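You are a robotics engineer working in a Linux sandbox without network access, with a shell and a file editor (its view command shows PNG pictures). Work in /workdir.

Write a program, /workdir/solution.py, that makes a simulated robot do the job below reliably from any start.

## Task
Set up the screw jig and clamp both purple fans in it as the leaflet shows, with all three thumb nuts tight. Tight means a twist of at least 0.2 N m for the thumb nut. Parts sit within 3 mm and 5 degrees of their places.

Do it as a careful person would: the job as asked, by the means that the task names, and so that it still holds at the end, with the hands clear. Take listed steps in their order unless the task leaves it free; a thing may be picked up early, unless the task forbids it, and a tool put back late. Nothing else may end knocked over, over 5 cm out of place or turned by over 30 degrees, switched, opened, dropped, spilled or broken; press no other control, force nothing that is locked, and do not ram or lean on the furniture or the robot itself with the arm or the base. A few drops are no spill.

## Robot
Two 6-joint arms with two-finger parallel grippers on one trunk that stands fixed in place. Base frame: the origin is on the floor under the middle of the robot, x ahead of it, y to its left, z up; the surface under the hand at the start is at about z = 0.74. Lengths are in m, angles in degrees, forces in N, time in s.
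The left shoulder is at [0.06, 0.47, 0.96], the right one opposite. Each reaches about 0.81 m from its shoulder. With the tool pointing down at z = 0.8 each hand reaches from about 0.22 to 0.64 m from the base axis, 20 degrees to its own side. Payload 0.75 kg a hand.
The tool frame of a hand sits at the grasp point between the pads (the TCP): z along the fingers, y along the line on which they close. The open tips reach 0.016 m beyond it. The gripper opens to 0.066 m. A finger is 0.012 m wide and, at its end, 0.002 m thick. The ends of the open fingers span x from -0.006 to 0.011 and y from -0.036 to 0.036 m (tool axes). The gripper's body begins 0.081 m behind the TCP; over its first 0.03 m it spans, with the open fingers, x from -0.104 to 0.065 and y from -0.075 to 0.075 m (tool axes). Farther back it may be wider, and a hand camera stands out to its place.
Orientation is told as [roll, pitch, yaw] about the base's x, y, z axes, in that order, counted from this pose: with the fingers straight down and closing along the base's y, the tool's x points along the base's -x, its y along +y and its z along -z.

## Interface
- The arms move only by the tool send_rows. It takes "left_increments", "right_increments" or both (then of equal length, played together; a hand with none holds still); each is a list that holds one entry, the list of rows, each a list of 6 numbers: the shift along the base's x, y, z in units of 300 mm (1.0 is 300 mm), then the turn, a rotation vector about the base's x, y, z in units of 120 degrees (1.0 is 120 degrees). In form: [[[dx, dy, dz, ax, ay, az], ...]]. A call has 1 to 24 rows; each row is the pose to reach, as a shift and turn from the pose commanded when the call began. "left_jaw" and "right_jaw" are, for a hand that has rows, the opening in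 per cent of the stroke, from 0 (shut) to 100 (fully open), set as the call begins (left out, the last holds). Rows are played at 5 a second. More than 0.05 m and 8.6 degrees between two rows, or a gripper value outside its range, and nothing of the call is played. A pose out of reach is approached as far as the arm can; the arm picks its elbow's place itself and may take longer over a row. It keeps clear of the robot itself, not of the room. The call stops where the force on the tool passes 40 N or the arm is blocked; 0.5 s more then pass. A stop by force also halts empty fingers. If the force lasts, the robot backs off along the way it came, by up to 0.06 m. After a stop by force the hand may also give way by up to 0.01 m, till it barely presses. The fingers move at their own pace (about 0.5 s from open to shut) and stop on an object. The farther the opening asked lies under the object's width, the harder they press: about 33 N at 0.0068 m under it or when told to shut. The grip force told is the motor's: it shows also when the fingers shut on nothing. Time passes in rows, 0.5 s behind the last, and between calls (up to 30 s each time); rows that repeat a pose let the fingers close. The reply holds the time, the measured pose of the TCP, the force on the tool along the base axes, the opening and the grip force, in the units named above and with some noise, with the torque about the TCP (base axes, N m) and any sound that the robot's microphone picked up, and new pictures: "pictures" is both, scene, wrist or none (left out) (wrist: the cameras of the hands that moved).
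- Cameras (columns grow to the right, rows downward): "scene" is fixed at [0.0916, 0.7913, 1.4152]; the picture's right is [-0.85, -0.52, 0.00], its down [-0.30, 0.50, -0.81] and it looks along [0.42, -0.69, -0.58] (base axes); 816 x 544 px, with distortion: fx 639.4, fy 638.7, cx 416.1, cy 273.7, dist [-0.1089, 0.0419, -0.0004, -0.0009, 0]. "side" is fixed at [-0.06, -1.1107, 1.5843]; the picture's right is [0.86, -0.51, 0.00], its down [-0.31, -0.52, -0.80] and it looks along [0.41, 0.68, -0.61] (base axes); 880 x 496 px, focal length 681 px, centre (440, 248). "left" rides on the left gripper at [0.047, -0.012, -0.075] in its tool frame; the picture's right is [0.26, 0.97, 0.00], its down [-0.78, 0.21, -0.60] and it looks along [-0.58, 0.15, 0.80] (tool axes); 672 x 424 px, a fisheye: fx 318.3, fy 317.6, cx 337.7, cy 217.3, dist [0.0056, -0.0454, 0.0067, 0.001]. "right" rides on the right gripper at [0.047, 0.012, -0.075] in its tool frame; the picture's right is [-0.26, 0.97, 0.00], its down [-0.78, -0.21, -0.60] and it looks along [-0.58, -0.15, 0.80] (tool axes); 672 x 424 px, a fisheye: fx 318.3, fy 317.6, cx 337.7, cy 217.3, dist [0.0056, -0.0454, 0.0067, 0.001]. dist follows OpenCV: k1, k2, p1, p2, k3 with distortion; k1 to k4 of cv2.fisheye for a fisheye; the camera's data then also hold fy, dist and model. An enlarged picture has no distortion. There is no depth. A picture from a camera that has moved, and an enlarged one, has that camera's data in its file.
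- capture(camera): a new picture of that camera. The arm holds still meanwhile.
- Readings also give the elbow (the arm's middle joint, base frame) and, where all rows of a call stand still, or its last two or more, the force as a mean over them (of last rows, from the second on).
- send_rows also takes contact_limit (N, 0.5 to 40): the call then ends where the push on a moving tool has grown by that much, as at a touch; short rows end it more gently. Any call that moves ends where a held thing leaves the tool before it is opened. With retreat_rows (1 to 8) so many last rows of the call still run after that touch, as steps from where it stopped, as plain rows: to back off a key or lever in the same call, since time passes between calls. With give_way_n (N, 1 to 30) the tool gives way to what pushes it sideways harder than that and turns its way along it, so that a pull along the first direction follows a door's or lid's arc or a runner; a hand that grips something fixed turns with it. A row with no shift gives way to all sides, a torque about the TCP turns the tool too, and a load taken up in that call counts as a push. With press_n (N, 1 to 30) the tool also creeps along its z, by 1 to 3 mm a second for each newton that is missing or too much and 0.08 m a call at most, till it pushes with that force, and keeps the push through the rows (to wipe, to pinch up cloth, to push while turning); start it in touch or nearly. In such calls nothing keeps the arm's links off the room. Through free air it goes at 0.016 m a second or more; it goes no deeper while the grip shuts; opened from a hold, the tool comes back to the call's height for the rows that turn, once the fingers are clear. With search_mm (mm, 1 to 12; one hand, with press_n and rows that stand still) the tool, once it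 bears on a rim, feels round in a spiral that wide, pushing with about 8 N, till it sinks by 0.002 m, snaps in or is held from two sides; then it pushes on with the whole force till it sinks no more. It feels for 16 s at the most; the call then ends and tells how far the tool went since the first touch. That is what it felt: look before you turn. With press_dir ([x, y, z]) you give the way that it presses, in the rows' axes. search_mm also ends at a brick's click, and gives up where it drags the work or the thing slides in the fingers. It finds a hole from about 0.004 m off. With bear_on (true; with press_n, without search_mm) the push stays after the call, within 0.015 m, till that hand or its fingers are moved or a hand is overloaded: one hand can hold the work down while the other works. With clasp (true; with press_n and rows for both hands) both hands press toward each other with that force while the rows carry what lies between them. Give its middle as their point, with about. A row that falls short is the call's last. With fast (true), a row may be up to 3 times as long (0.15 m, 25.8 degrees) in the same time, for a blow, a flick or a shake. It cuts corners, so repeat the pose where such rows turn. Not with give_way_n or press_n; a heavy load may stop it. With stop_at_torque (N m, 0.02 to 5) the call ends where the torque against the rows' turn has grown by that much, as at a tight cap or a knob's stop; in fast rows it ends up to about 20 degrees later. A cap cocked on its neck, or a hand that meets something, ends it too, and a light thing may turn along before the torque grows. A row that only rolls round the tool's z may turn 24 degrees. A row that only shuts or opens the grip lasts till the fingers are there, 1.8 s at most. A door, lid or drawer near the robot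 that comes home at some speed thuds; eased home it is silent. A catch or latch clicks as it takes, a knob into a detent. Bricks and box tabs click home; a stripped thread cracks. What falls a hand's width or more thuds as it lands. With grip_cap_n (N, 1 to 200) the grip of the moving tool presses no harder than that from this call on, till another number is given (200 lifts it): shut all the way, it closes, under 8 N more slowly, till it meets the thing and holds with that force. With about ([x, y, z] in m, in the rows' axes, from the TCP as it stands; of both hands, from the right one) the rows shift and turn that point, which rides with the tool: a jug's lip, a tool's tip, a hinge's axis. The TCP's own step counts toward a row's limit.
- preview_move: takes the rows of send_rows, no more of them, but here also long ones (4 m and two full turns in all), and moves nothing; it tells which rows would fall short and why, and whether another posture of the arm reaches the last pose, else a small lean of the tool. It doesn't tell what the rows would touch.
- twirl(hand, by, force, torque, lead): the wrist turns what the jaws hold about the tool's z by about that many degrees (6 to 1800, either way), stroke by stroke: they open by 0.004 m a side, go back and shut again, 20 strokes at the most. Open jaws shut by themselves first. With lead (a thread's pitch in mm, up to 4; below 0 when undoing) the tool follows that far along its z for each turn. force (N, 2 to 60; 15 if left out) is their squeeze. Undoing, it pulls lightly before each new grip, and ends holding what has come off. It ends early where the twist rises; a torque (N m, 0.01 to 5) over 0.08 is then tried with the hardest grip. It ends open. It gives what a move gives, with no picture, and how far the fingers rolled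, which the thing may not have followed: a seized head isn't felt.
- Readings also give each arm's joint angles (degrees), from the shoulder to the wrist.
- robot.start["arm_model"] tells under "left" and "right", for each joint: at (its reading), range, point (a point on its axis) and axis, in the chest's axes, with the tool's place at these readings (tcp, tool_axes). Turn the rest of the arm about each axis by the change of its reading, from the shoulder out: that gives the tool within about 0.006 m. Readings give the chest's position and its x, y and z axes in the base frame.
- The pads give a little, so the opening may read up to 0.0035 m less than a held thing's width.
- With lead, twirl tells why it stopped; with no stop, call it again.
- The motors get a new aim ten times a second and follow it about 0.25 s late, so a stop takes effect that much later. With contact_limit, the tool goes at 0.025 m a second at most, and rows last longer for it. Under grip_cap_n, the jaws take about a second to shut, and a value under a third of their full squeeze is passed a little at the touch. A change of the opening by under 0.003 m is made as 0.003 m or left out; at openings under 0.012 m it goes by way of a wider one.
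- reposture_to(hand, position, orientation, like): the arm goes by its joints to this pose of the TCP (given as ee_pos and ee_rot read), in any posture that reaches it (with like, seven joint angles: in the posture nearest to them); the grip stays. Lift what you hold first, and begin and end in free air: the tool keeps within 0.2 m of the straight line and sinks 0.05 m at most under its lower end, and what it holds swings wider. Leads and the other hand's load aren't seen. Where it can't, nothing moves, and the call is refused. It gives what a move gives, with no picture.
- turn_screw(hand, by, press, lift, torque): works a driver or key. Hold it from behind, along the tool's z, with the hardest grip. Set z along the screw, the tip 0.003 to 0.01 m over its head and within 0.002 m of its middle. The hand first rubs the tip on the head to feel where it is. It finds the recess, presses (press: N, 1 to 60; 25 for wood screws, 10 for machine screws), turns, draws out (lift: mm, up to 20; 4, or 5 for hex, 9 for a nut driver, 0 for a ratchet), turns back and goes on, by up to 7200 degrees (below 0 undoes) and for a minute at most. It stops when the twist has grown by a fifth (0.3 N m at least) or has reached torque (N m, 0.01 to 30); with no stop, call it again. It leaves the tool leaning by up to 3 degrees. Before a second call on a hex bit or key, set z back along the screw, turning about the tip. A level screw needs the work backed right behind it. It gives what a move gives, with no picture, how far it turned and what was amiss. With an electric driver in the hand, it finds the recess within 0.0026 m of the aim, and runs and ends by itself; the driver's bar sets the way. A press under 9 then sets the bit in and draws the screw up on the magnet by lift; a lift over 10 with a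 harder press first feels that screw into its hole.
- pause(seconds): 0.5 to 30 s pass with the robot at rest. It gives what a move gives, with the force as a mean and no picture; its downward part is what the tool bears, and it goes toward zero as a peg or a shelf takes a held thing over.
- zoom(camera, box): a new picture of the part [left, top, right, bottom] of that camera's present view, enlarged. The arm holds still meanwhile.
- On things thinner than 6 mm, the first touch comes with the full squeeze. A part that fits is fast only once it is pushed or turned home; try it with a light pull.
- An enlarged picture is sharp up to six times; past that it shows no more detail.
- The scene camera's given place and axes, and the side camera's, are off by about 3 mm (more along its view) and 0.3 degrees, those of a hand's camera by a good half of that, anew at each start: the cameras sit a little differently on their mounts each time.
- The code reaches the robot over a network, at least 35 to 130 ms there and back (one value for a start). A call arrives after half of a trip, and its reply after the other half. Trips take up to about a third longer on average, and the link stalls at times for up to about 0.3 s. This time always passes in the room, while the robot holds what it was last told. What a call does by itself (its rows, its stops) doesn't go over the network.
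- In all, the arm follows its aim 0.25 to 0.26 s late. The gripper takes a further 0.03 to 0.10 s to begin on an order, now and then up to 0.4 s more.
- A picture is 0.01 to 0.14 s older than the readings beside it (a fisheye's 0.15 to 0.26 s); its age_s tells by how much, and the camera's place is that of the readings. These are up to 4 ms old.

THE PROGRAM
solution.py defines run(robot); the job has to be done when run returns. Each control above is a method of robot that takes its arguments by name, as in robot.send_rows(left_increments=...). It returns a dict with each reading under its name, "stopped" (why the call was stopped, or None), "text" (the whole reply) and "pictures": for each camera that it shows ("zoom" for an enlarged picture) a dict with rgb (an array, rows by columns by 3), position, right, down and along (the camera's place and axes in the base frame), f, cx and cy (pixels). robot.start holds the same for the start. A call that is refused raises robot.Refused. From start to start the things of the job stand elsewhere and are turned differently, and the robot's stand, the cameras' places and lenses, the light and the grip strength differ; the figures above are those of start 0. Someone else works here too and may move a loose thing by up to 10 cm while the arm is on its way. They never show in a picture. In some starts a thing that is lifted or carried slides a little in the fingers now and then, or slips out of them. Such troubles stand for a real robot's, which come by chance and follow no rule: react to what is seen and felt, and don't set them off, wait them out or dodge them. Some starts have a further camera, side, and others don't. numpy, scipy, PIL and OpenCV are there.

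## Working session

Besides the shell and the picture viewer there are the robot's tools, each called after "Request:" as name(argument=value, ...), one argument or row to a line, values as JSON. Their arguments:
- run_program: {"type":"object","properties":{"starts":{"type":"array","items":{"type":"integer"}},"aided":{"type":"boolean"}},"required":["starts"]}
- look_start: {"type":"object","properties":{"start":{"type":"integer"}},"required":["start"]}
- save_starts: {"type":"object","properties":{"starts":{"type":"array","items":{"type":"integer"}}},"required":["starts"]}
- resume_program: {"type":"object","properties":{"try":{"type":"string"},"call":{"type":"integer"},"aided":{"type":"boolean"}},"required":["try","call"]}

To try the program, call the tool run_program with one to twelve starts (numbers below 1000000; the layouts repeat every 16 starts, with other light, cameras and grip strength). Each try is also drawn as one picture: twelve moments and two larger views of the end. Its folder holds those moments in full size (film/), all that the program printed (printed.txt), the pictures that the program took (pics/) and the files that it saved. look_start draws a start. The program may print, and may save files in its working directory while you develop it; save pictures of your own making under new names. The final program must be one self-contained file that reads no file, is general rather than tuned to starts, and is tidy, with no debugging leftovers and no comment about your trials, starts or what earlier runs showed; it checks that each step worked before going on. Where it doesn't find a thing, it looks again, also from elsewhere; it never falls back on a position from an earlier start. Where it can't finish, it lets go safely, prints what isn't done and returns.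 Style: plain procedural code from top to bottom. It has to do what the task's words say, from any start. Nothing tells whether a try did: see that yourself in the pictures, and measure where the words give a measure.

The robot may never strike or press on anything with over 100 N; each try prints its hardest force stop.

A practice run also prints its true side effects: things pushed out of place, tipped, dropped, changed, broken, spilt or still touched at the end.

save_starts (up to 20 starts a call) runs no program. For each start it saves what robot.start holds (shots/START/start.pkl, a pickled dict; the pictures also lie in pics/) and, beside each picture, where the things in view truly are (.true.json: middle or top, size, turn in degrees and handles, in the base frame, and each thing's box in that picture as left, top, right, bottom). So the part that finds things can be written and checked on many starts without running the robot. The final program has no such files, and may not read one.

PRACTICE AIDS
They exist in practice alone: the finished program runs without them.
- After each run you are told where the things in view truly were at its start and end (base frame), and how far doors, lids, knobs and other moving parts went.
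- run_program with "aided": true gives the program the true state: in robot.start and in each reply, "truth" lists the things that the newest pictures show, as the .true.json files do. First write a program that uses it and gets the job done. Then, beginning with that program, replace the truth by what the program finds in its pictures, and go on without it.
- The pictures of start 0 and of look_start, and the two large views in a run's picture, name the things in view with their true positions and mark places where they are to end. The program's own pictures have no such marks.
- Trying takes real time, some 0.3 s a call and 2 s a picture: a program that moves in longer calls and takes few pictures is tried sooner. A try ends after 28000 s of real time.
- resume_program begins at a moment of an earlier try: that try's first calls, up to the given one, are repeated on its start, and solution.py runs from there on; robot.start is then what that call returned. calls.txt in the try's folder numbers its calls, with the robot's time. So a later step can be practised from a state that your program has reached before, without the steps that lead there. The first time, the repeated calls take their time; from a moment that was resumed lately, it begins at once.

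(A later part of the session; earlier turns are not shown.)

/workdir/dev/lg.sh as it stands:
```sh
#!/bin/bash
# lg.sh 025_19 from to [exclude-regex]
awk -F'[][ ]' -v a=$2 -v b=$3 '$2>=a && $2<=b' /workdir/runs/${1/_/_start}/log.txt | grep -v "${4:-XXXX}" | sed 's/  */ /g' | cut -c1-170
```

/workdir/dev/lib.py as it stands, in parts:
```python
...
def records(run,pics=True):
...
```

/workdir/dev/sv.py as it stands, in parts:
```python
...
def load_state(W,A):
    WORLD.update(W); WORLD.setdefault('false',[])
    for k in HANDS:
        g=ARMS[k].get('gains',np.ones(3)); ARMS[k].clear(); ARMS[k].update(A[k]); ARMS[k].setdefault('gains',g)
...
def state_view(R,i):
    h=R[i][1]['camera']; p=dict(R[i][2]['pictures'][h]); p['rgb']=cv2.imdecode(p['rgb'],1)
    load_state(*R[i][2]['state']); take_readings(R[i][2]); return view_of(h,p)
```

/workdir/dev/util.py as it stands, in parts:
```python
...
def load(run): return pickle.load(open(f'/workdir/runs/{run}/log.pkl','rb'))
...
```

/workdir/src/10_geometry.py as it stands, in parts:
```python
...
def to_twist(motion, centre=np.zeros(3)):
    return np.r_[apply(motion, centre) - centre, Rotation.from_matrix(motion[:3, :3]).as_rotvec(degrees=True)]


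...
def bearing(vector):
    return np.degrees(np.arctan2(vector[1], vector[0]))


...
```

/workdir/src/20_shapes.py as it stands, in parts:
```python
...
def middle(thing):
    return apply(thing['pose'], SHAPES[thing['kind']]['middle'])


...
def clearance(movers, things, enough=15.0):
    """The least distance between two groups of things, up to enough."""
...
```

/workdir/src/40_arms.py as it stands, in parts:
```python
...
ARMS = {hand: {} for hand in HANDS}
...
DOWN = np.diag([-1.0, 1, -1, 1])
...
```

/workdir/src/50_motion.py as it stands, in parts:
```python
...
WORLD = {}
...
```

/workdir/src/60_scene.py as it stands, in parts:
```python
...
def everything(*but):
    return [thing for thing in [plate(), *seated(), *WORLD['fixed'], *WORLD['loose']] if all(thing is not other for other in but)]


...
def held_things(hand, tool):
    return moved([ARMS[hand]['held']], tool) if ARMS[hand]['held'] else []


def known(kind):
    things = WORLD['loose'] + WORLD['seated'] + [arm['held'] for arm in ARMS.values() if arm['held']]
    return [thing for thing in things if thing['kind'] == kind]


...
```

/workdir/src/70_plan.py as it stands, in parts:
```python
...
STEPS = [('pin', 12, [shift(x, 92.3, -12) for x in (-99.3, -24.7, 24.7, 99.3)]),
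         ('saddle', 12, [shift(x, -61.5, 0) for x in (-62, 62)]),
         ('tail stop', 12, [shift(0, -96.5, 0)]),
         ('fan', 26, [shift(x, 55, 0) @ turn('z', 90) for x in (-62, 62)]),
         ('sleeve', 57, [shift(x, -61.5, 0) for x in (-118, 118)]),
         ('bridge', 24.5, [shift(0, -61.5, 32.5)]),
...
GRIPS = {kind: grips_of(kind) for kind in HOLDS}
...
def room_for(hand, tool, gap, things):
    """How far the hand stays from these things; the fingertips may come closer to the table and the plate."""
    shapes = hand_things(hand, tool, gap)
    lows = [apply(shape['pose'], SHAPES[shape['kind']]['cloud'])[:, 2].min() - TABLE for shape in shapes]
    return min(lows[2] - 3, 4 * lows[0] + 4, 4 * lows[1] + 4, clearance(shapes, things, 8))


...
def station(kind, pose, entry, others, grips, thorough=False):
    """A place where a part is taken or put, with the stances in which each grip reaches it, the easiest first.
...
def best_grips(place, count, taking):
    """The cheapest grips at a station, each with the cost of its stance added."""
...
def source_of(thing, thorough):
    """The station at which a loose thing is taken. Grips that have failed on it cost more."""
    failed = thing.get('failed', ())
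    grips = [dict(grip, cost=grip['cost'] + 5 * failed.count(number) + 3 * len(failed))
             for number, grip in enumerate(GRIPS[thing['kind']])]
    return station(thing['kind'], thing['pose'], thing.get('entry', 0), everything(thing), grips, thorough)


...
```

```bash
cd /workdir && dev/lg.sh 025_27 1130 1270 'settle|way\|lock\|settle' | cut -c1-150 | head -75
```

```text
[1130 1845] nut 0.64 121 [-0.5 0.4 -0.8] 44.72 []
[1137 1859] stroke 40 26.4 [17. 2. 6.] [ 4. -3.1 0.1] [-0.6 -0.2 1.2 -0.9 -1.3 -0.1]
[1142 1870] nut 0.64 118 [-0.5 0.5 -0.9] 43.83 []
[1149 1884] stroke 29 26.4 [-3. -6. 7.] [-1.9 2.5 4.6] [-0.3 -0.2 0.7 -0.1 -1.4 -0.5]
[1153 1892] nut 0.69 133 [-0.4 0.6 -1. ] 42.83 []
[1159 1899] stroke 3 26.8 [16. 6. 7.] [ 0.6 -1. -1.5] [ 0.3 -0. -0.2 0.2 0.2 -0.4]
[1160 1900] stroke 6 26.8 [ 2. -6. 1.] [-3.8 2.4 2. ] [ 0.2 0.1 0.1 0.3 -0.1 -0.1]
[1161 1902] stroke 9 26.8 [22. 8. 2.] [-0.5 0.8 1.1] [ 0.2 -0. 0.8 0.5 -0.2 -0.2]
[1162 1903] stroke 12 26.8 [ 9. -19. 2.] [-2.2 3.8 1. ] [ 0.4 -0.1 0.5 0.6 -0.4 0.3]
[1163 1904] stroke 15 26.8 [-24. 0. 6.] [-3.9 5. 2.7] [ 0.1 -0.2 0.7 0.7 -0.6 -0.3]
[1164 1906] stroke 18 26.8 [ 1. -28. 2.] [-3.2 4. 1.7] [ 0.3 -0.3 0.7 0.6 -0.9 0.4]
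[1165 1907] stroke 21 26.8 [-20. 1. 4.] [-2.8 3.6 0.7] [ 0.2 -0.5 0.9 0.5 -1.1 -0.2]
[1166 1909] stroke 24 26.8 [-6. 5. 7.] [-0.2 0.5 4.5] [ 0.1 -0.6 0.9 0.3 -1.3 -0.1]
[1167 1910] stroke 27 26.8 [-13. 0. 8.] [ 1.1 -2.6 -1. ] [ 0.1 -0.5 0.7 0.1 -1.2 -0. ]
[1168 1911] stroke 30 26.8 [-9. -2. 11.] [ 1.2 -1.6 0.1] [-0.1 -0.4 0.8 -0.1 -1.4 -0.3]
[1169 1913] stroke 33 26.8 [-5. -2. 7.] [ 1.4 -1.7 0.1] [-0.4 -0.3 0.9 -0.4 -1.4 -0.5]
[1170 1914] stroke 36 26.8 [-19. -1. 9.] [ 0.7 -0.8 0.2] [-0.1 -0.1 0.7 -0.8 -1.3 -0.4]
[1171 1916] stroke 39 26.8 [-28. -9. 5.] [ 2.5 -2.6 0.7] [-0.2 0. 0.9 -1. -1.3 -0.4]
[1172 1917] stroke 40 26.4 [16. 11. 1.] [ 4.9 -6.8 -0.1] [-0.3 -0.3 1. -0.8 -1.2 -0.1]
[1177 1928] nut 0.6 114 [-0.4 0.6 -0.5] 42.34 []
[1183 1935] stroke 3 26.4 [11. 1. 7.] [-1.1 -1.8 -5.8] [-0.1 -0.3 -0.1 0.4 -0.1 -0. ]
[1184 1936] stroke 6 26.4 [-24. -12. 8.] [-3.5 5.5 2.4] [ 0. -0. -0.2 0.3 0.1 -0.3]
[1185 1938] stroke 9 26.4 [ -3. -16. 4.] [-2.5 4.7 2.5] [ 0. -0.2 0.1 0.5 -0.2 0. ]
[1186 1939] stroke 12 26.4 [ 6. -17. 14.] [-2.6 4.4 2.8] [ 0.1 -0.2 0.1 0.7 -0.4 -0.5]
[1187 1940] stroke 15 27.2 [ 8. 5. 19.] [-3.5 3.5 2.5] [ 0.2 -0.5 0.4 0.7 -0.7 -0.5]
[1188 1942] stroke 18 26.4 [ 3. -8. 32.] [-3.7 5. 1.1] [ 0.9 -1.2 0.7 0.6 -1. -1.1]
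[1191 1948] nut 0.67 124 [-0.4 0.7 -0.5] 41.83 []
[1195 1955] stroke 3 26.4 [ 9. 2. 30.] [-4. 4.3 2.6] [-0.6 0.1 0.1 0.3 -0.4 -1.2]
[1196 1957] stroke 6 27.2 [17. 2. 15.] [-1.8 2.7 4.1] [-0.5 -0.2 0.6 0.2 -0.9 -0.8]
[1197 1958] stroke 9 26.8 [ -9. -21. 23.] [-2.4 2.7 1.5] [-0.1 -1.5 0.8 -0.2 -1.2 -0.8]
[1200 1962] nut 0.69 130 [ 0.2 0.2 -0.5] 41.33 []
[1206 1972] stroke 3 26.4 [ -6. -15. 16.] [-5.2 4.6 -2.4] [-1.6 -1.7 -0.3 -0.4 0.6 -0.8]
[1207 1974] stroke 6 26.4 [19. 3. 14.] [ 0. 3.3 -3. ] [-4.2 -2.4 -1.3 -0.1 0.6 -0.9]
[1208 1975] stroke 9 24.0 [20. -5. 12.] [ 5.7 -1.7 -9.1] [-8.8 -1.8 -2.6 0.6 1.3 -0.8]
[1211 1979] nut 0.66 121 [-0.4 0.6 0.5] 41.84 []
[1217 1986] stroke 3 26.4 [ -6. -14. 13.] [-3.8 3.7 -4.9] [-0.5 -1.1 -0.3 -0.2 0.3 -0.7]
[1218 1987] stroke 6 26.4 [17. 3. 16.] [ 0. 2.6 -4.2] [-4.2 -3.3 -0.6 -0. 0.6 -1.2]
[1219 1989] stroke 9 24.8 [ -7. -15. 2.] [ 3.7 4.3 -0.1] [-9. -2.4 -0.8 0.4 1.1 -0.5]
[1220 1990] stroke 12 21.2 [13. -9. 15.] [11.4 -5.8 0. ] [-12.4 0.1 -0.8 1.1 1.5 -1. ]
[1223 1995] nut 0.62 120 [-0.4 0.6 -0.1] 41.74 []
[1229 2002] stroke 3 26.4 [ 9. 4. 12.] [-3.6 2.9 -0.3] [-1.1 -1.2 -0.3 -0.2 0.5 -0.5]
[1230 2003] stroke 6 26.4 [21. 1. 13.] [ 2.9 -0.1 -0.6] [-3.8 -2.4 -1.2 0.1 0.7 -0.7]
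[1231 2004] stroke 9 24.4 [ -1. -20. 12.] [ 4.9 1.1 -0.3] [-8.4 -2.2 -1. 0.5 0.9 -0.5]
[1232 2006] stroke 12 20.4 [ 7. -15. 10.] [11.6 -5.7 -0.6] [-12. 0.7 -1.3 1.2 1.3 -0.8]
[1235 2010] nut 0.63 116 [-0.4 0.6 0.1] 41.81 []
[1241 2017] stroke 3 26.4 [ -3. -16. 12.] [-5.8 5.4 -3.5] [-0.6 -1.2 -0.8 -0.2 0.3 -0.5]
[1242 2018] stroke 6 26.4 [14. -5. 11.] [-0.8 3.6 -2.9] [-3.4 -3. -1.4 0.1 0.4 -0.8]
[1243 2020] stroke 9 24.8 [ 0. -4. 7.] [4.5 2.9 0.5] [-8. -2.4 -1.3 0.5 0.8 -0.8]
[1244 2021] stroke 12 20.8 [ 6. -12. 6.] [ 8.3 -1.4 -1. ] [-12.2 0.3 -1. 1.1 1.3 -0.9]
[1247 2026] nut 0.63 115 [-0.5 0.7 -0. ] 41.81 []
[1253 2032] stroke 3 26.4 [ -4. -18. 14.] [-4.2 4.1 -2.8] [-2.1 -2. -0.2 -0.3 0.5 -0.7]
[1254 2034] stroke 6 26.4 [15. 4. 12.] [ 1.4 1.6 -2.3] [-3.6 -2.3 -1.1 -0.1 0.6 -0.7]
[1255 2035] stroke 9 24.8 [ 19. -14. 20.] [ 7.7 -1.9 -2.6] [-8.2 -2.2 -2. 0.6 1.2 -1.1]
[1256 2037] stroke 12 20.8 [16. -9. 11.] [11.1 -6.4 -5.4] [-12.3 1. -2. 1.3 1.4 -0.9]
[1259 2041] nut 0.64 120 [-0.5 0.7 -0.1] 41.68 []
[1265 2048] stroke 3 26.4 [ 4. 0. 16.] [-3.7 1.9 0.1] [-1.6 -1.4 -0.4 -0.2 0.5 -0.5]
[1266 2049] stroke 6 26.0 [17. 9. 9.] [ 1. -0.5 -0.2] [-3.8 -2.4 -0.9 0.1 0.6 -0.9]
[1267 2051] stroke 9 24.0 [11. 5. 7.] [4. 1.5 1.2] [-8.5 -2.1 -1.4 0.6 0.9 -0.7]
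[1270 2054] nut 0.64 122 [-0.4 0.4 0.2] 41.9 []
```

```bash
cd /workdir && dev/lg.sh 025_27 1300 1420 'way\|lock\|settle' | cut -c1-150 | head -50; echo; dev/lg.sh 025_27 1690 1737 'way\|lock' | cut -c1-150
```

```text
[1300 2098] nut 0.77 110 [-0.4 0.4 0.1] 41.84 []
[1304 2104] stroke 3 26.4 [ 4. 8. 14.] [ 3. -1.1 6.6] [-1.7 -2.2 0.1 -0. -0. -0.8]
[1305 2105] stroke 6 26.8 [18. 7. 30.] [ 4.3 -0.4 -0.3] [-4.4 -3.2 0.1 0.4 0.2 -1.8]
[1306 2107] stroke 9 26.0 [ -4. -16. 37.] [ 7.1 0.5 -5.6] [-8.7 -3. 0.1 1. 0.6 -2.1]
[1309 2110] nut 0.64 118 [-0.4 0.5 0.1] 41.92 []
[1313 2118] stroke 3 26.4 [ -3. -14. 20.] [-4.1 4.9 1.1] [-0.5 -0.6 -0.1 0. -0.5 -0.4]
[1314 2120] stroke 6 27.2 [ 4. -10. 26.] [1.1 0.1 4.7] [-0.4 -0. 0.2 0.3 -0.6 -0.8]
[1315 2121] stroke 9 26.4 [ -9. -12. 30.] [-2.9 4.1 2.5] [-0.4 -1.7 0.1 -0.2 -0.7 -1.4]
[1318 2125] nut 0.61 113 [-0. -0.3 -0.2] 41.71 []
[1324 2137] stroke 3 26.4 [4. 5. 8.] [-1.6 1.9 -8. ] [-1.2 -1.6 -0.5 -0.5 0.7 -0.7]
[1325 2139] stroke 6 26.4 [14. 2. 10.] [ 2. 0.7 -9. ] [-2.5 -1.9 -1.1 -0.1 0.6 -0.9]
[1326 2140] stroke 9 24.8 [18. -3. 19.] [3.6 0.2 0.2] [-6.9 -1.8 -1.1 0.3 1. -1. ]
[1327 2142] stroke 12 21.2 [10. -6. 12.] [ 9.9 -7.5 0. ] [-10.4 0.6 -1.4 1. 1.5 -1. ]
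[1330 2146] nut 0.6 115 [-0.5 0.6 -0.1] 41.66 []
[1336 2153] stroke 3 26.4 [20. 10. 5.] [-1.5 0.6 -5.7] [-1.3 -1.7 -0.2 -0.4 0.6 -0.7]
[1337 2154] stroke 6 26.8 [ 12. -10. 22.] [ -0.4 1. -10.3] [-3.1 -2.6 -0.6 -0.2 0.7 -1.3]
[1338 2156] stroke 9 25.2 [17. -5. 12.] [5.1 0.3 1. ] [-7.6 -2.1 -1.2 0.3 1.3 -0.8]
[1339 2157] stroke 12 22.0 [ 6. -26. 26.] [ 9.8 -4.7 -0.4] [-11.3 0. -1.2 0.9 1.5 -1.7]
[1342 2162] nut 0.62 116 [-0.3 0.5 -0. ] 41.64 []
[1348 2169] stroke 3 26.4 [16. 13. 6.] [ 0.1 -0.2 -1.6] [-0.8 -0.7 -0.2 -0.2 0.6 -0.4]
[1349 2170] stroke 6 26.4 [15. 5. 11.] [ 0.9 0.8 -4.9] [-3.5 -2.5 -0.8 -0. 0.7 -0.6]
[1350 2171] stroke 9 24.0 [20. -3. 15.] [ 6.3 -1.2 -0.8] [-8. -2.4 -1. 0.5 1.2 -0.8]
[1353 2175] nut 0.64 116 [-0.3 0.6 0. ] 41.67 []
[1359 2182] stroke 3 26.4 [12. 6. 10.] [-1.7 2.1 -1.1] [-2.5 -2.5 -0.4 -0.5 0.8 -0.8]
[1360 2184] stroke 6 26.0 [18. -3. 11.] [ 1. 1.7 -6.1] [-3.8 -2.6 -1.5 -0.1 0.9 -0.8]
[1361 2185] stroke 9 23.6 [14. 0. 7.] [ 5.4 -0.7 0.3] [-8.6 -2.1 -1.5 0.4 1.3 -0.4]
[1364 2189] nut 0.61 115 [-0.3 0.5 0.2] 41.86 []
[1370 2196] stroke 3 26.4 [0. 0. 8.] [-2.7 2.9 -8.3] [-1.1 -1.2 -0.2 -0.3 0.5 -0.4]
[1371 2197] stroke 6 26.4 [17. 5. 9.] [ 3. -1.4 -8. ] [-2.9 -2.3 -1.2 -0.2 0.8 -0.7]
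[1372 2198] stroke 9 24.4 [ 3. -9. 15.] [ 3.1 2.9 -0.5] [-7.3 -2.1 -0.9 0.3 1.2 -1.1]
[1373 2200] stroke 12 20.8 [ 8. -21. 9.] [11.2 -6. -0.9] [-11.3 0.7 -1.3 0.9 1.5 -1. ]
[1376 2204] nut 0.62 114 [-0.5 0.5 0. ] 41.91 []
[1382 2211] stroke 3 26.4 [ 6. -1. 11.] [-0.5 1.9 -9.8] [-0.9 -1.5 -0.3 -0.3 0.6 -0.5]
[1383 2212] stroke 6 26.4 [21. -2. 18.] [ 0.1 2.1 -9.4] [-2.6 -2.3 -0.6 -0.2 0.7 -1.4]
[1384 2214] stroke 9 24.8 [14. 6. 9.] [3.5 2.3 0.5] [-7.4 -2.2 -0.6 0.4 1.1 -0.8]
[1385 2215] stroke 12 22.0 [ 5. -19. 24.] [ 9.4 -6.3 -1.2] [-10.6 -0.2 -1.2 0.9 1.3 -1.7]
[1388 2220] nut 0.61 112 [-0.4 0.6 -0.3] 41.64 []
[1394 2227] stroke 3 26.8 [-1. 1. 9.] [-3.8 2.6 -5.1] [-0.6 -1.3 -0.2 -0.3 0.4 -0.6]
[1395 2228] stroke 6 26.4 [15. -3. 26.] [ 0.6 -0.9 -10.3] [-2.5 -2.3 -0.3 -0.2 0.6 -1.5]
[1396 2230] stroke 9 25.6 [ 23. -10. 30.] [ 6.3 -2.1 -11.2] [-7. -2.5 -1.9 0.3 1.2 -1.6]
[1397 2231] stroke 12 22.0 [ -3. -23. 16.] [ 9. -3.5 -5.3] [-11.1 0.2 -2.4 0.8 1.5 -0.9]
[1400 2236] nut 0.6 115 [-0.3 0.5 0.3] 41.93 []
[1406 2242] stroke 3 26.8 [ 1. -3. 10.] [-2.5 2.1 -1.6] [-0.3 -0.9 -0.1 -0.2 0.5 -0.7]
[1407 2244] stroke 6 26.4 [20. 7. 27.] [ 0.6 0. -2.5] [-2.6 -2.4 -0.5 0.1 0.6 -1.7]
[1408 2245] stroke 9 25.6 [ 21. -10. 32.] [ 2.9 0.9 -0.3] [-7. -2.6 -0.6 0.4 1. -1.7]
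[1411 2249] nut 0.6 110 [-0.4 0.5 0. ] 41.93 []
[1414 2256] stroke 3 26.8 [ 2. -14. 11.] [-3.8 4.6 0.6] [ 0.3 -0.5 -0.3 0.2 -0.6 -0.4]
[1415 2257] stroke 6 26.8 [ 8. -1. 25.] [-3.6 3.8 0.7] [-0.6 0.4 -0.3 0.4 -0.5 -1.2]
[1416 2259] stroke 9 26.4 [ -5. -22. 19.] [-0.7 0.5 3.3] [-0.5 0.2 -0.1 0.3 -0.8 -0.9]
[1419 2263] nut 0.69 125 [ 0.1 -0.3 -0.2] 41.69 []

[1690 2635] nut 0.64 117 [-0.4 0.6 -0.2] 41.41 []
[1691 2637] settle [-1.1 -0.9 1.2 -0.5 0.6 -0.2]
[1693 2639] stroke 3 26.8 [22. 11. 8.] [ 0.1 1.2 -9.8] [-2.9 -2.9 -0.2 -0.5 0.6 -1. ]
[1694 2641] stroke 6 25.2 [24. -7. 15.] [ 4.2 0.8 -10.3] [-6.9 -4. -0.7 -0. 1.2 -0.6]
[1695 2642] stroke 9 21.2 [ 19. -10. 2.] [ 9.8 -2.1 0. ] [-11.4 -2.8 -1. 0.6 1.6 -0.7]
[1698 2646] nut 0.63 118 [-0.4 0.6 0.1] 41.5 []
[1699 2648] settle [-1.3 -1. 2.5 -0.5 0.6 0.1]
[1700 2649] settle [-1.4 -1.3 2.4 -0.5 0.6 0.1]
[1701 2650] settle [-1.3 -1.4 2.3 -0.5 0.5 0.1]
[1702 2651] settle [-1.3 -1.4 2.3 -0.5 0.5 0. ]
[1704 2653] stroke 3 26.4 [23. 9. 12.] [-0.2 2.4 -7.6] [-2.9 -2.8 -0.1 -0.3 0.6 -0.6]
[1705 2654] stroke 6 24.4 [ 11. -15. 6.] [ 6.5 0.5 -9.2] [-7.1 -4.3 -1.1 -0.1 1.2 -0.8]
[1706 2656] stroke 9 20.0 [19. -7. 8.] [ 8.9 -1.1 0.7] [-11.8 -2.8 -1.3 0.2 1.6 -0.8]
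[1709 2661] NOTE nut again
[1712 2666] arc left 41 0.0
[1715 2672] nut 0.77 112 [-0.4 0.3 0.1] 41.65 []
[1716 2674] settle [-0.8 0.8 -1.2 -0.3 1.5 0.1]
[1718 2677] stroke 3 27.2 [12. 21. 21.] [-0.3 -1.1 8.5] [ 0.1 0.1 0.7 -0.1 0.1 -1.5]
[1719 2678] stroke 6 26.4 [-1. -4. 34.] [-1.8 1.5 4.1] [ 1. 0.5 1.2 0.1 -0.1 -1.9]
[1722 2681] nut 0.66 124 [-0.4 0.6 -0.2] 41.46 []
[1723 2686] settle [ 0.7 -0. 0.9 0.4 -0.5 -0. ]
[1725 2688] stroke 3 27.2 [ 8. 0. 25.] [-3.7 3.4 0.5] [-0.4 0. -0. 0.3 -0.8 -1.1]
[1726 2690] stroke 6 26.4 [-1. -1. 35.] [-1.1 1.5 5.1] [ 0. -1. 0.1 0.1 -0.8 -1.5]
[1729 2693] nut 0.71 132 [ 0.2 0.1 -0. ] 41.42 []
[1730 2695] settle [-0.5 -0.3 1.9 0. -0.4 0. ]
[1731 2696] settle [-0.4 -0.3 1.8 0. -0.4 0. ]
[1733 2698] stroke 3 27.2 [ 4. -7. 23.] [-1.5 0.5 -5.3] [ 1.1 -0.8 -0.5 0.2 -0.6 -0.8]
[1734 2700] stroke 6 26.4 [ -9. -18. 34.] [-4.4 3.5 -7.7] [ 0.3 -0.4 -1.4 0.4 -0.6 -1.4]
[1737 2705] MARK tighten
[1737 2705] arc left 27 30.0
```

```bash
cd /workdir && cat > dev/q5.py <<'E'
exec(open('/workdir/dev/sv.py').read())
import re
for run in sorted(glob.glob('runs/%s_*'%sys.argv[1])):
    R=records(run[5:],False); L=open(run+'/log.txt').read().split('\n'); out=[]
    for l in L:
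        if 'MARK tighten' in l: out.append([None,[],[]])
        elif ' arc ' in l: out[-1][0]=l.split('arc ')[1]; h=l.split()[3]
        elif ' stroke ' in l:
            v=[float(x) for x in re.findall(r'-?\d+\.?\d*',l)]; out[-1][1].append(v[6]); out[-1][2].append(R[int(v[0])][2][h+'_gripper_force'])
    print(run[5:],' | '.join('%s F%.0f n%d top %s'%(o[0],np.median(o[2]),len(o[1]),np.sort(o[1])[::-1][:4].astype(int)) for o in out))
E
python3 dev/q5.py 025;python3 dev/q5.py 023
```

```text
025_start19 
025_start20 left 23 35.0 F33 n24 top [56 55 45 29] | right 12 50.0 F33 n51 top [37 36 33 23] | right 41 0.0 F33 n26 top [52 46 37 15]
025_start22 left 29 30.0 F33 n26 top [44 32 32 29] | right 14 45.0 F33 n42 top [54 44 39 31] | right 41 0.0 F33 n33 top [48 40 38 24]
025_start23 left 41 0.0 F33 n15 top [48 47 43 17] | left 25 30.0 F33 n35 top [54 46 32 29] | right 41 0.0 F33 n41 top [44 34 32 13]
025_start24 right 19 45.0 F33 n41 top [58 57 49 21] | right 27 30.0 F33 n24 top [55 38 35 29] | right 41 0.0 F33 n17 top [58 51 49 31]
025_start26 left 41 0.0 F27 n26 top [43 38 35 13] | right 24 30.0 F27 n32 top [52 36 32 31] | right 41 0.0 F27 n31 top [49 42 41 30]
025_start27 left 23 35.0 F21 n71 top [47 41 41 40] | left 41 0.0 F21 n193 top [37 35 34 34] | left 27 30.0 F21 n39 top [39 35 34 31]
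025_start29 left 41 0.0 F22 n25 top [38 37 37 15] | left 23 30.0 F22 n49 top [36 35 34 33] | right 28 30.0 F22 n72 top [48 45 43 41]
025_start30 
025_start32 left 41 0.0 F24 n30 top [40 38 33 30] | left 15 45.0 F24 n66 top [51 47 44 35] | right 41 0.0 F24 n38 top [40 39 36 13]
025_start33 
025_start34 left 41 0.0 F28 n25 top [39 35 33 21] | left 16 45.0 F28 n57 top [41 35 34 28] | right 41 0.0 F28 n34 top [53 49 39 36]
023_start1 left 41 0.0 F26 n19 top [38 34 32 29] | left 19 40.0 F26 n40 top [54 36 35 30] | right 41 0.0 F26 n43 top [58 53 39 30]
023_start10 
023_start11 
023_start12 left 41 0.0 F33 n17 top [41 40 35 27] | left 24 30.0 F33 n30 top [48 44 40 20] | right 41 0.0 F33 n28 top [56 44 33 18]
023_start13 
023_start14 left 41 0.0 F33 n15 top [57 52 47 27] | left 14 45.0 F33 n53 top [47 40 40 28] | right 28 30.0 F33 n47 top [50 37 35 29]
023_start15 left 41 0.0 F29 n26 top [44 41 37 14] | right 19 40.0 F29 n39 top [54 52 41 29] | right 41 0.0 F29 n40 top [50 41 32 30]
023_start2 
023_start5 left 41 0.0 F33 n26 top [49 48 33 11] | left 41 0.0 F33 n26 top [43 41 38 27] | left 41 0.0 F33 n39 top [48 43 40 24]
023_start6 
023_start7 
023_start9 left 41 0.0 F33 n26 top [47 44 41 15] | left 19 40.0 F33 n34 top [41 41 36 28] | right 41 0.0 F33 n31 top [50 43 32 26]
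```

```bash
cd /workdir && for s in 22 29 32 34; do echo == $s; grep -B7 "nut again" runs/025_start$s/log.txt | sed 's/  */ /g' | cut -c1-130; done; dev/lg.sh 025_27 478 510 'way\|lock\|settle'
```

```text
== 22
[826 1430] nut 0.63 114 [-3.4 -1.9 -0.3] 52.48 []
[827 1432] settle [-0.3 -0.2 -0.8 -0.2 0.1 -0.1]
[829 1436] stroke 13 25.8 [15. 0. 12.] [-10.5 -12.7 3.5] [-2.3 5.8 0.2 -0.3 -0.1 0.7]
[832 1441] nut 0.51 95 [-2.6 -1.2 -0.9] 51.54 []
[833 1443] settle [-0.1 0.8 0.3 0.2 0. -0. ]
[835 1447] stroke 13 25.8 [13. 2. 13.] [ -9.3 -12.7 4.1] [-2.4 7.5 -0.1 -0.2 -0.4 1.1]
[838 1453] nut 0.45 84 [-2.4 -0.8 -0.4] 51.16 []
[839 1455] NOTE nut again
== 29
[1149 1952] stroke 6 26.3 [ 23. -13. 22.] [ 3.8 3.1 -6.2] [-0.1 -1.8 -0.6 -0.6 0.8 -0.9]
[1150 1954] stroke 9 27.0 [19. 1. 23.] [-3.3 -6.2 0.8] [ 0.8 -1.1 -0.8 -0.4 1.1 -0.8]
[1153 1958] lock right 0.84 343 2.72 0.57 [0. 0.3 0.9 0.5 0.3 0.1]
[1153 1958] nut 0.81 145 [ 0.1 -0.1 0.3] 42.23 []
[1154 1961] settle [-0.9 0.2 1.3 0.4 -0.2 0.2]
[1156 1963] stroke 3 27.0 [-8. 9. 28.] [ 9.1 8.2 -1.9] [ 0.4 -0. -0.4 -0.2 0.3 -0.8]
[1157 1965] stroke 6 26.7 [-1. -2. 41.] [11.1 11. -4. ] [ 0.9 -3.2 -0.1 -0.8 0.7 -1.5]
[1160 1970] NOTE nut again
== 32
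[924 1507] settle [ 0.1 -0.7 0.1 0.2 -0.2 -0.3]
[926 1510] stroke 3 26.9 [25. 3. 30.] [ 6.2 -7.8 0.1] [-0.6 -0.7 0. 0.2 -0.4 -0.6]
[927 1511] stroke 6 26.7 [-18. -15. 19.] [ 1. -1. -0.5] [-0.9 -0.9 0.4 0.1 -0.7 -0.5]
[928 1513] stroke 9 26.9 [ 7. -19. 15.] [-8.5 7.5 1.8] [-0.5 -1. -0.6 -0.2 -0.7 -0.5]
[931 1516] nut 0.8 137 [0. 0.1 0.3] 50.36 []
[932 1518] settle [-0.7 0. -0.1 -0.2 -0.3 0. ]
[934 1520] stroke 3 26.5 [18. 14. 47.] [ 8.5 -9.1 -2.3] [-0.8 -0.6 -0. 0.7 -0.1 -0.9]
[937 1524] NOTE nut again
== 34
[878 1533] settle [ 0.5 0.3 0.1 -0.1 -0. -0.1]
[880 1535] stroke 3 26.1 [20. 17. 15.] [ 5.6 -8.2 -2.3] [-0.5 0.6 -0. -0. 0. -0.3]
[881 1537] stroke 6 26.1 [31. 0. 7.] [ 8.6 -11.7 -3.7] [-0.7 1.3 0.1 -0.1 -0.1 0.5]
[882 1538] stroke 9 26.1 [ 20. -43. 10.] [-4.1 1. 1.3] [-0. 1.5 -0.3 -0.1 0.2 0.8]
[883 1540] stroke 12 26.1 [ 8. -49. 16.] [-5.5 2.8 1.2] [ 0.7 1.7 -0.6 0.1 0.1 0.8]
[884 1541] stroke 15 26.1 [ 4. -35. 19.] [-12.4 7.1 2.8] [ 1.6 1.3 -0.4 -0.3 -0.3 0.7]
[887 1546] nut 0.3 49 [-0. 0.7 -0.7] 49.28 []
[888 1549] NOTE nut again
[480 825] gripped 13.6 [ 0.1 0.5 1.4 -0.2 0. 0.2]
[482 827] held 0.91 91 [-1.2 0.2 -1.5 -0. -0.8 0. ] 0.87
[484 830] held 0.93 91 [ 0. 0. 0.4 0.1 0.6 -0. ] 0.91
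[485 831] near [ -0.7 0.2 -14. -0.1 -0.2 0. ]
[486 832] slide 0 [-2.6 1.8 -7.8 0.5 0.4 0.1] [ 5.8 -3.8 12.2]
[487 836] slide 1 [ 2. -0.6 0.3 0.1 0. 0.2] [-0.2 0.6 4.6]
[489 837] held 1.0 96 [ -3.4 0.2 -4.8 -1. -15. 0. ] 1.0
[489 837] home False [-0.3 0.7 -5. 7.6 13. 0.1] 4.95
[491 840] FAILED while holding 13.6
[492 840] held 0.96 100 [-0.3 0.1 0.4 -0. -0.3 -0. ] 0.97
[494 843] held 0.85 89 [ 0.2 -0.1 -0.9 0. -0.6 0. ] 0.91
[495 846] near [ 1.5 -0.6 -3.3 -0. -0.4 -0.1]
[496 847] near [-0.4 0.5 -2.8 0.1 -0.2 -0.1]
[497 848] slide 0 [-2.6 1.4 -0. 0.2 0.5 0. ] [ 1.5 -1.5 10.2]
[499 849] held 0.93 98 [ 0.2 -0. -0.4 0. -0. 0. ] 0.9
[499 849] home True [-2.2 1.3 -1. 0.2 0.6 0. ] 2.18
[503 852] locate 0.88 84 1.49 1.0 [ 2.4 -1.6 0.3 -0. -0. -0. ]
[503 852] refit bush [431.7 207.9 749.8] [431.6 207.7 749.8] 0.51 1.0
[503 852] MARK bush
[503 852] plan left 2.33 True [ 2. 0. 28.7 0. -10. 0. ] [431.7 207.9 740. ] [533.7 114.3 791. ] False
[506 860] locate 0.92 77 1.51 1.0 [ 0.3 -0.4 0.4 -0. -0. 0. ]
[510 865] gripped 13.6 [-0.8 0.6 0.6 0.4 0.4 0.4]
```

```bash
cd /workdir && cat > dev/q6.py <<'E'
import re,glob,numpy as np,collections
rows=collections.defaultdict(list)
num=lambda l:[float(x) for x in re.findall(r'-?\d+\.?\d*',l[l.index(']')+1:])]
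for d in sorted(glob.glob('/workdir/runs/02[235]_*')):
    L=open(d+'/log.txt').read().split('\n'); kind=None; seq=[]
    for i,l in enumerate(L):
        if 'MARK' in l: kind=l.split('MARK ')[1]
        elif ' plan ' in l and '[' in l: seat='True' in l.split('[')[1]
        elif ' slide ' in l: seq.append(num(l))
        elif '   held ' in l and seq:
            v=num(l); piv=max(map(abs,v[5:8]))
            w=[k for k,s in enumerate(seq) if s[0]==1]
            if seat: rows[kind].append((len([s for s in seq if s[0]>0]),np.hypot(*seq[w[0]-1][1:3]) if w else np.nan,-seq[w[0]-1][3] if w else np.nan,piv,d[-2:],seq[w[0]-1][-1] if w else 0))
            seq=[]
for k,r in rows.items():
    print(k,len(r),'wiggled',sum(x[0]>0 for x in r),'pivot>4:',[(x[4],x[0],round(x[1],1),x[2],x[3]) for x in r if x[3]>4])
    if k in('bush','pin'): print('   ',[(round(x[1],1),x[0],round(x[3])) for x in sorted((x for x in r if x[0]),key=lambda x:x[1])])
E
python3 dev/q6.py | sed 's/np.float64//g'
```

```text
pin 105 wiggled 58 pivot>4: [('10', 1, (0.4), 3.0, 4.2), ('15', 0, nan, nan, 4.7), ('27', 3, (2.1), 11.1, 4.5), ('34', 2, (0.6), 10.7, 4.1)]
    [((0.3), 3, 1), ((0.4), 1, 4), ((0.5), 2, 0), ((0.5), 2, 1), ((0.6), 2, 4), ((0.6), 2, 0), ((0.7), 2, 2), ((0.8), 3, 4), ((0.8), 2, 1), ((0.8), 1, 4), ((0.8), 1, 2), ((0.8), 2, 1), ((0.9), 1, 2), ((0.9), 2, 1), ((1.1), 3, 1), ((1.1), 2, 0), ((1.1), 1, 4), ((1.1), 2, 2), ((1.1), 1, 1), ((1.1), 4, 0), ((1.2), 2, 1), ((1.2), 1, 3), ((1.2), 1, 0), ((1.3), 2, 1), ((1.3), 2, 1), ((1.3), 1, 0), ((1.3), 4, 1), ((1.4), 2, 1), ((1.5), 2, 2), ((1.6), 4, 0), ((1.6), 1, 2), ((1.6), 2, 1), ((1.6), 1, 2), ((1.6), 2, 0), ((1.8), 2, 0), ((1.9), 4, 3), ((2.0), 4, 2), ((2.1), 3, 4), ((2.1), 4, 1), ((2.2), 2, 0), ((2.3), 1, 0), ((2.3), 2, 0), ((2.5), 2, 3), ((2.5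), 2, 0), ((2.5), 2, 0), ((2.5), 4, 4), ((2.5), 2, 0), ((2.6), 2, 1), ((2.7), 4, 1), ((2.8), 3, 3), ((2.9), 2, 4), ((3.0), 3, 2), ((3.2), 5, 4), ((3.3), 1, 2), ((3.4), 3, 3), ((3.5), 5, 0), ((3.8), 4, 2), ((4.0), 5, 2)]
saddle 52 wiggled 29 pivot>4: [('t0', 4, (1.3), 11.7, 4.4), ('14', 3, (2.8), 11.4, 5.0), ('27', 1, (0.8), 10.7, 4.4), ('34', 3, (3.1), 11.8, 5.4)]
tail stop 28 wiggled 17 pivot>4: [('13', 0, nan, nan, 8.5), ('13', 1, (1.4), 7.5, 8.2), ('13', 2, (2.1), 10.5, 8.1), ('13', 3, (0.2), 13.1, 4.6), ('13', 6, (2.0), 12.0, 4.6)]
fan 49 wiggled 15 pivot>4: [('t3', 4, (5.1), 9.5, 6.4)]
sleeve 44 wiggled 26 pivot>4: []
bridge 31 wiggled 26 pivot>4: []
bush 99 wiggled 27 pivot>4: [('t1', 3, (2.9), 8.9, 26.0), ('12', 3, (3.6), 9.0, 7.3), ('15', 3, (2.9), 9.2, 8.4), ('15', 3, (2.2), 8.7, 12.5), ('19', 3, (3.5), 9.1, 6.1), ('27', 1, (3.2), 7.8, 15.0), ('27', 2, (2.6), 9.0, 31.4), ('27', 3, (2.2), 9.5, 5.4), ('29', 2, (2.9), 8.1, 5.5), ('32', 4, (2.2), 10.3, 5.6)]
    [((0.1), 2, 0), ((0.3), 1, 0), ((0.4), 1, 2), ((0.4), 1, 0), ((0.8), 1, 0), ((1.1), 1, 0), ((1.3), 1, 0), ((1.4), 3, 0), ((1.4), 1, 0), ((1.6), 1, 2), ((1.9), 1, 1), ((2.1), 3, 4), ((2.2), 3, 12), ((2.2), 3, 5), ((2.2), 4, 6), ((2.3), 4, 0), ((2.6), 2, 31), ((2.6), 2, 2), ((2.6), 1, 1), ((2.9), 3, 8), ((2.9), 3, 26), ((2.9), 2, 6), ((3.0), 4, 0), ((3.0), 4, 2), ((3.2), 1, 15), ((3.5), 3, 6), ((3.6), 3, 7)]
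clamp bar 27 wiggled 20 pivot>4: []
nut 59 wiggled 27 pivot>4: [('29', 1, (1.8), 5.9, 13.9)]
```

```bash
cd /workdir && python3 dev/sum.py 025_start19; dev/lg.sh 025_19 486 545 'settle\|lock' | head -70; ls runs/025_start19/snap* | tail -5
```

```text
025_start19 [541 982] real 1724.77 cpu 162.6 MB 218 | 61:pinR40 84:pinR45w2 107:pinR55w2 130:pinL50w2 155:saddR30w1 180:saddR10 202:tailR10w3[check0.96/2.2] 225:fanL45> 249:fanR45w6[check0.78/2.2] 282:fanL40w3[held0.69/2mm/0d] 309:sleeR40w1 340:sleeR0w3 369:bridR20[STOP(the held thing left the tool), FAILED while holding 0.0, seek] 381:bridR20 405:bushR40w2 427:bushL50 449:bushL30 469:bushL30w3[held0.99/1mm/6d] 497:clamR55[way-12, held0.64/0mm/0d, FAILED while holding 41.3, way-20, held0.65/3mm/4d, held0.69/3mm/4d, nothome, loc0.27] 530:clam[NOTE no plan] 534:clam[NOTE no plan] 537:clam[NOTE no plan] 540:clam
[486 853] near [ 0.4 -1.4 -11.5 -0.1 0.1 -0. ]
[487 854] near [ 0.5 -1. -10.9 -0.1 -0.2 -0.1]
[488 855] slide 0 [-2.1 2.8 -9.1 0.6 0.6 -0.2] [-3.3 2.9 4. ]
[489 859] slide 1 [-2.6 3.5 -9.2 1.1 1.1 0.2] [ 1.5 -1.8 7. ]
[490 863] slide 2 [-1.2 2.4 -9.1 1.3 1.3 0.2] [ 1.2 -1.1 7.9]
[491 867] slide 3 [ 0.4 -0.5 -0.6 0.8 0.8 0.1] [ 6.7 -5. 1.5]
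[493 868] held 0.99 91 [-1.3 -0. -0.8 -0. -6.1 0. ] 0.98
[493 868] home True [-0.2 0.3 -1.9 5.8 4.4 0.1] 1.92
[497 873] check bush 0.98 97 0.43 0.78
[497 873] MARK clamp bar
[497 873] plan right 21.18 True [-60.6 0. 16.7 0. -55. 0. ] [ 724.5 -313.2 740. ] [619.4 -59.5 800.2] False
[497 873] way left [0.0]
[498 878] way right [0.0]
[502 888] locate 0.75 170 1.48 1.0 [ 1.3 -0.3 0.6 -0. -0.3 -0.2]
[506 894] gripped 41.3 [-0.4 0.2 0.4 0.4 0.2 0.2]
[508 896] held 0.71 164 [-0.7 -0.6 2.3 0.5 0.1 0. ] 0.7
[508 896] way right [-101.1, -91.2, -55.6, -75.3, -44.2, -40.8, -12.1]
[513 916] held 0.64 145 [ 0.4 -0.2 -0.2 0. 0. 0.3] 0.62
[514 918] FAILED while holding 41.3
[515 918] held 0.73 161 [ 0.3 0. -0.1 -0. 0. 0.1] 0.72
[515 918] way right [-99.3, -79.1, -51.4, -57.0, -39.9, -39.1, -19.8]
[520 937] held 0.65 151 [-2.8 0.5 -1.7 -0.2 -3.7 -0.8] 0.59
[521 940] near [-1.4 0.5 -5.9 0.2 0.6 0. ]
[522 941] near [-0.7 1.6 -2.1 0.1 0.1 0.1]
[523 942] near [ 1.3 1.6 -1. 0.1 -0.2 0.2]
[524 943] slide 0 [ 0.8 -1.2 3.9 -0.1 -0. -0.2] [-2.2 -2.7 0.8]
[526 944] held 0.69 159 [-2.7 0.6 -1.8 -0.1 -3.6 -0.8] 0.6
[526 944] home False [-0.3 -2. 0.6 0.3 3.6 -0.9] 5.65
[530 949] locate 0.27 74 0.81 1.0 [-4. 1.8 0.1 0.1 -0.1 1.6]
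[530 949] identify clamp bar 1.64 [ 515.8 -237. 744. ] [0. 0. 1.] None
[530 949] noticed clamp bar [ 515.8 -237. 744. ] [0. 0. 1.] []
[530 949] MARK clamp bar
[530 949] NOTE no plan
[530 949] way right [0.0]
[534 958] identify clamp bar 1.39 [ 516.3 -238. 744. ] [0. 0. 1.] None
[534 958] noticed clamp bar [ 516.3 -238. 744. ] [0. 0. 1.] []
[534 958] identify nut 1.01 [ 328.6 -138.7 748. ] [0. 0. 1.] None
[534 958] MARK clamp bar
[534 958] NOTE no plan
[534 958] way right [0.0]
[537 967] identify clamp bar 1.17 [ 516. -236.2 744. ] [0. 0. 1.] None
[537 967] noticed clamp bar [ 516. -236.2 744. ] [0. 0. 1.] []
[537 967] MARK clamp bar
[537 967] NOTE no plan
[537 967] way right [0.0]
[540 978] identify clamp bar 1.5 [ 516.8 -236.7 744. ] [0. 0. 1.] None
[540 978] noticed clamp bar [ 516.8 -236.7 744. ] [0. 0. 1.] []
[540 978] MARK clamp bar
[540 978] way right [0.0]
[541 982] real 1724.77 cpu 162.6 MB 218
runs/025_start19/snap_0497.pkl
runs/025_start19/snap_0530.pkl
runs/025_start19/snap_0534.pkl
runs/025_start19/snap_0537.pkl
runs/025_start19/snap_0540.pkl
```

```bash
cd /workdir && cat > dev/q7.py <<'E'
exec(open('/workdir/dev/sv.py').read())
R=records('025_start19',False)
W,A,n,c=pickle.load(open('runs/025_start19/snap_0530.pkl','rb')); load_state(W,A)
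for t in everything(): print(t['kind'],middle(t).round(),round(bearing(t['pose'][:3,0])),end='; ')
print()
th=known('clamp bar')[0]
for thorough in (False,True):
    s=source_of(th,thorough); print('source options',len(s['options']),[(g['hand'],to_twist(g['pose']@DOWN).round()[[0,4]],round(g['cost'],1)) for g in best_grips(s,8,True)])
    goal=station('clamp bar',WORLD['plate']@STEPS[7][2][0],22.5,everything(th),GRIPS['clamp bar'],thorough); print('goal',[(g['hand'],to_twist(g['pose']@DOWN).round()[[0,4]],round(g['cost'],1)) for g in best_grips(goal,8,False)])
for k in list(s['options'])[:60:6]:
    st=s['options'][k][0]; g=s['grips'][k]; tool=st['pose']@g['pose']
    print(k,g['hand'],to_twist(g['pose']@DOWN).round()[[0,4]],round(st['cost'],1),[(o['kind'],round(room_for(g['hand'],tool,st['gap'],[o]),1)) for o in s['others'] if room_for(g['hand'],tool,st['gap'],[o])<6])
print(clearance([th],everything(th),30))
for i in (520,526,530):
    v=state_view(R,i); h=ARMS['right']['held']
    print(i,middle(held_things('right',v['tool'])[0]) if h else [ (middle(t),bearing(t['pose'][:3,0])) for t in known('clamp bar')],[ (t['name'],t['centre'],t['yaw']) for t in R[i][2].get('truth',[]) if 'clamp' in t['name'] or 'strap' in t['name'] or 'plate' in t['name']])
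E
python3 dev/q7.py
```

```text
plate [564. -60. 782.] -90; pin [ 657. -159.  766.] -90; pin [656. -84. 766.] -90; pin [656. -35. 766.] -90; pin [655.  40. 766.] -90; saddle [502.   2. 767.] -90; saddle [ 502. -122.  767.] -90; tail stop [467. -61. 768.] -90; fan [ 571. -122.  779.] 0; fan [570.   2. 779.] 0; sleeve [501.  58. 774.] -90; sleeve [ 503. -178.  774.] -90; bridge [502. -60. 796.] -90; bush [ 503. -133.  801.] -90; bush [ 502. -112.  801.] -90; bush [502.  -9. 801.] -90; bush [502.  12. 801.] -90; leaflet [929.   6. 876.] 18; nut [382. -28. 748.] 112; nut [ 363. -237.  748.] 112; nut [ 629. -556.  748.] 168; rack [420. 246. 746.] 90; clamp bar [ 516. -237.  744.] -179; 
source options 61 []
goal [('right', array([-60., -50.]), np.float64(16.4)), ('right', array([-61., -55.]), np.float64(16.8)), ('right', array([-45., -55.]), np.float64(15.6)), ('right', array([-59., -45.]), np.float64(17.0)), ('right', array([-61., -60.]), np.float64(18.2)), ('right', array([-71., -45.]), np.float64(19.6)), ('right', array([-72., -50.]), np.float64(19.7)), ('right', array([-73., -55.]), np.float64(20.2))]
source options 63 []
goal [('right', array([-60., -50.]), np.float64(16.4)), ('right', array([-61., -55.]), np.float64(16.8)), ('right', array([-45., -55.]), np.float64(15.6)), ('right', array([-59., -45.]), np.float64(17.0)), ('right', array([-61., -60.]), np.float64(18.2)), ('right', array([-71., -45.]), np.float64(19.6)), ('right', array([-72., -50.]), np.float64(19.7)), ('right', array([-73., -55.]), np.float64(20.2))]
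63 right [ 8. 40.] 1.1 [('plate', np.float64(-5.1)), ('sleeve', np.float64(0.6)), ('bridge', np.float64(-7.9)), ('nut', np.float64(-0.6))]
69 right [ -3. -40.] 1.3 [('plate', np.float64(-4.1)), ('sleeve', np.float64(0.6)), ('bridge', np.float64(-7.9))]
75 right [-14.  20.] 0.3 [('plate', np.float64(-3.7)), ('sleeve', np.float64(-2.1)), ('bridge', np.float64(-8.1))]
81 right [-23. -45.] 1.9 [('plate', np.float64(-4.6)), ('bridge', np.float64(3.4))]
87 right [23.  0.] 0.0 [('plate', np.float64(-2.9)), ('bridge', np.float64(-3.5))]
93 right [-32.  40.] 1.0 [('plate', np.float64(-5.1)), ('sleeve', np.float64(-3.1)), ('bridge', np.float64(-8.2))]
99 right [-43. -40.] 1.5 [('plate', np.float64(-4.0))]
105 right [-50.  20.] 0.0 [('plate', np.float64(-3.5)), ('sleeve', np.float64(-2.4)), ('bridge', np.float64(-8.1))]
111 right [-59. -45.] 2.0 [('plate', np.float64(-4.1)), ('nut', np.float64(5.3))]
117 right [-65.   0.] 0.0 [('plate', np.float64(-2.6))]
10.45676283828422
520 [ 520.18 -236.35  774.08] [('jig plate', [0.56, -0.054, 0.781], -89.0)]
526 [ 519.46 -238.53  758.09] [('jig plate', [0.56, -0.054, 0.781], -89.0)]
530 [(array([ 520.  , -240.  ,  761.86]), np.float64(-0.015075739869501004))] [('jig plate', [0.56, -0.054, 0.781], -89.0)]
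```

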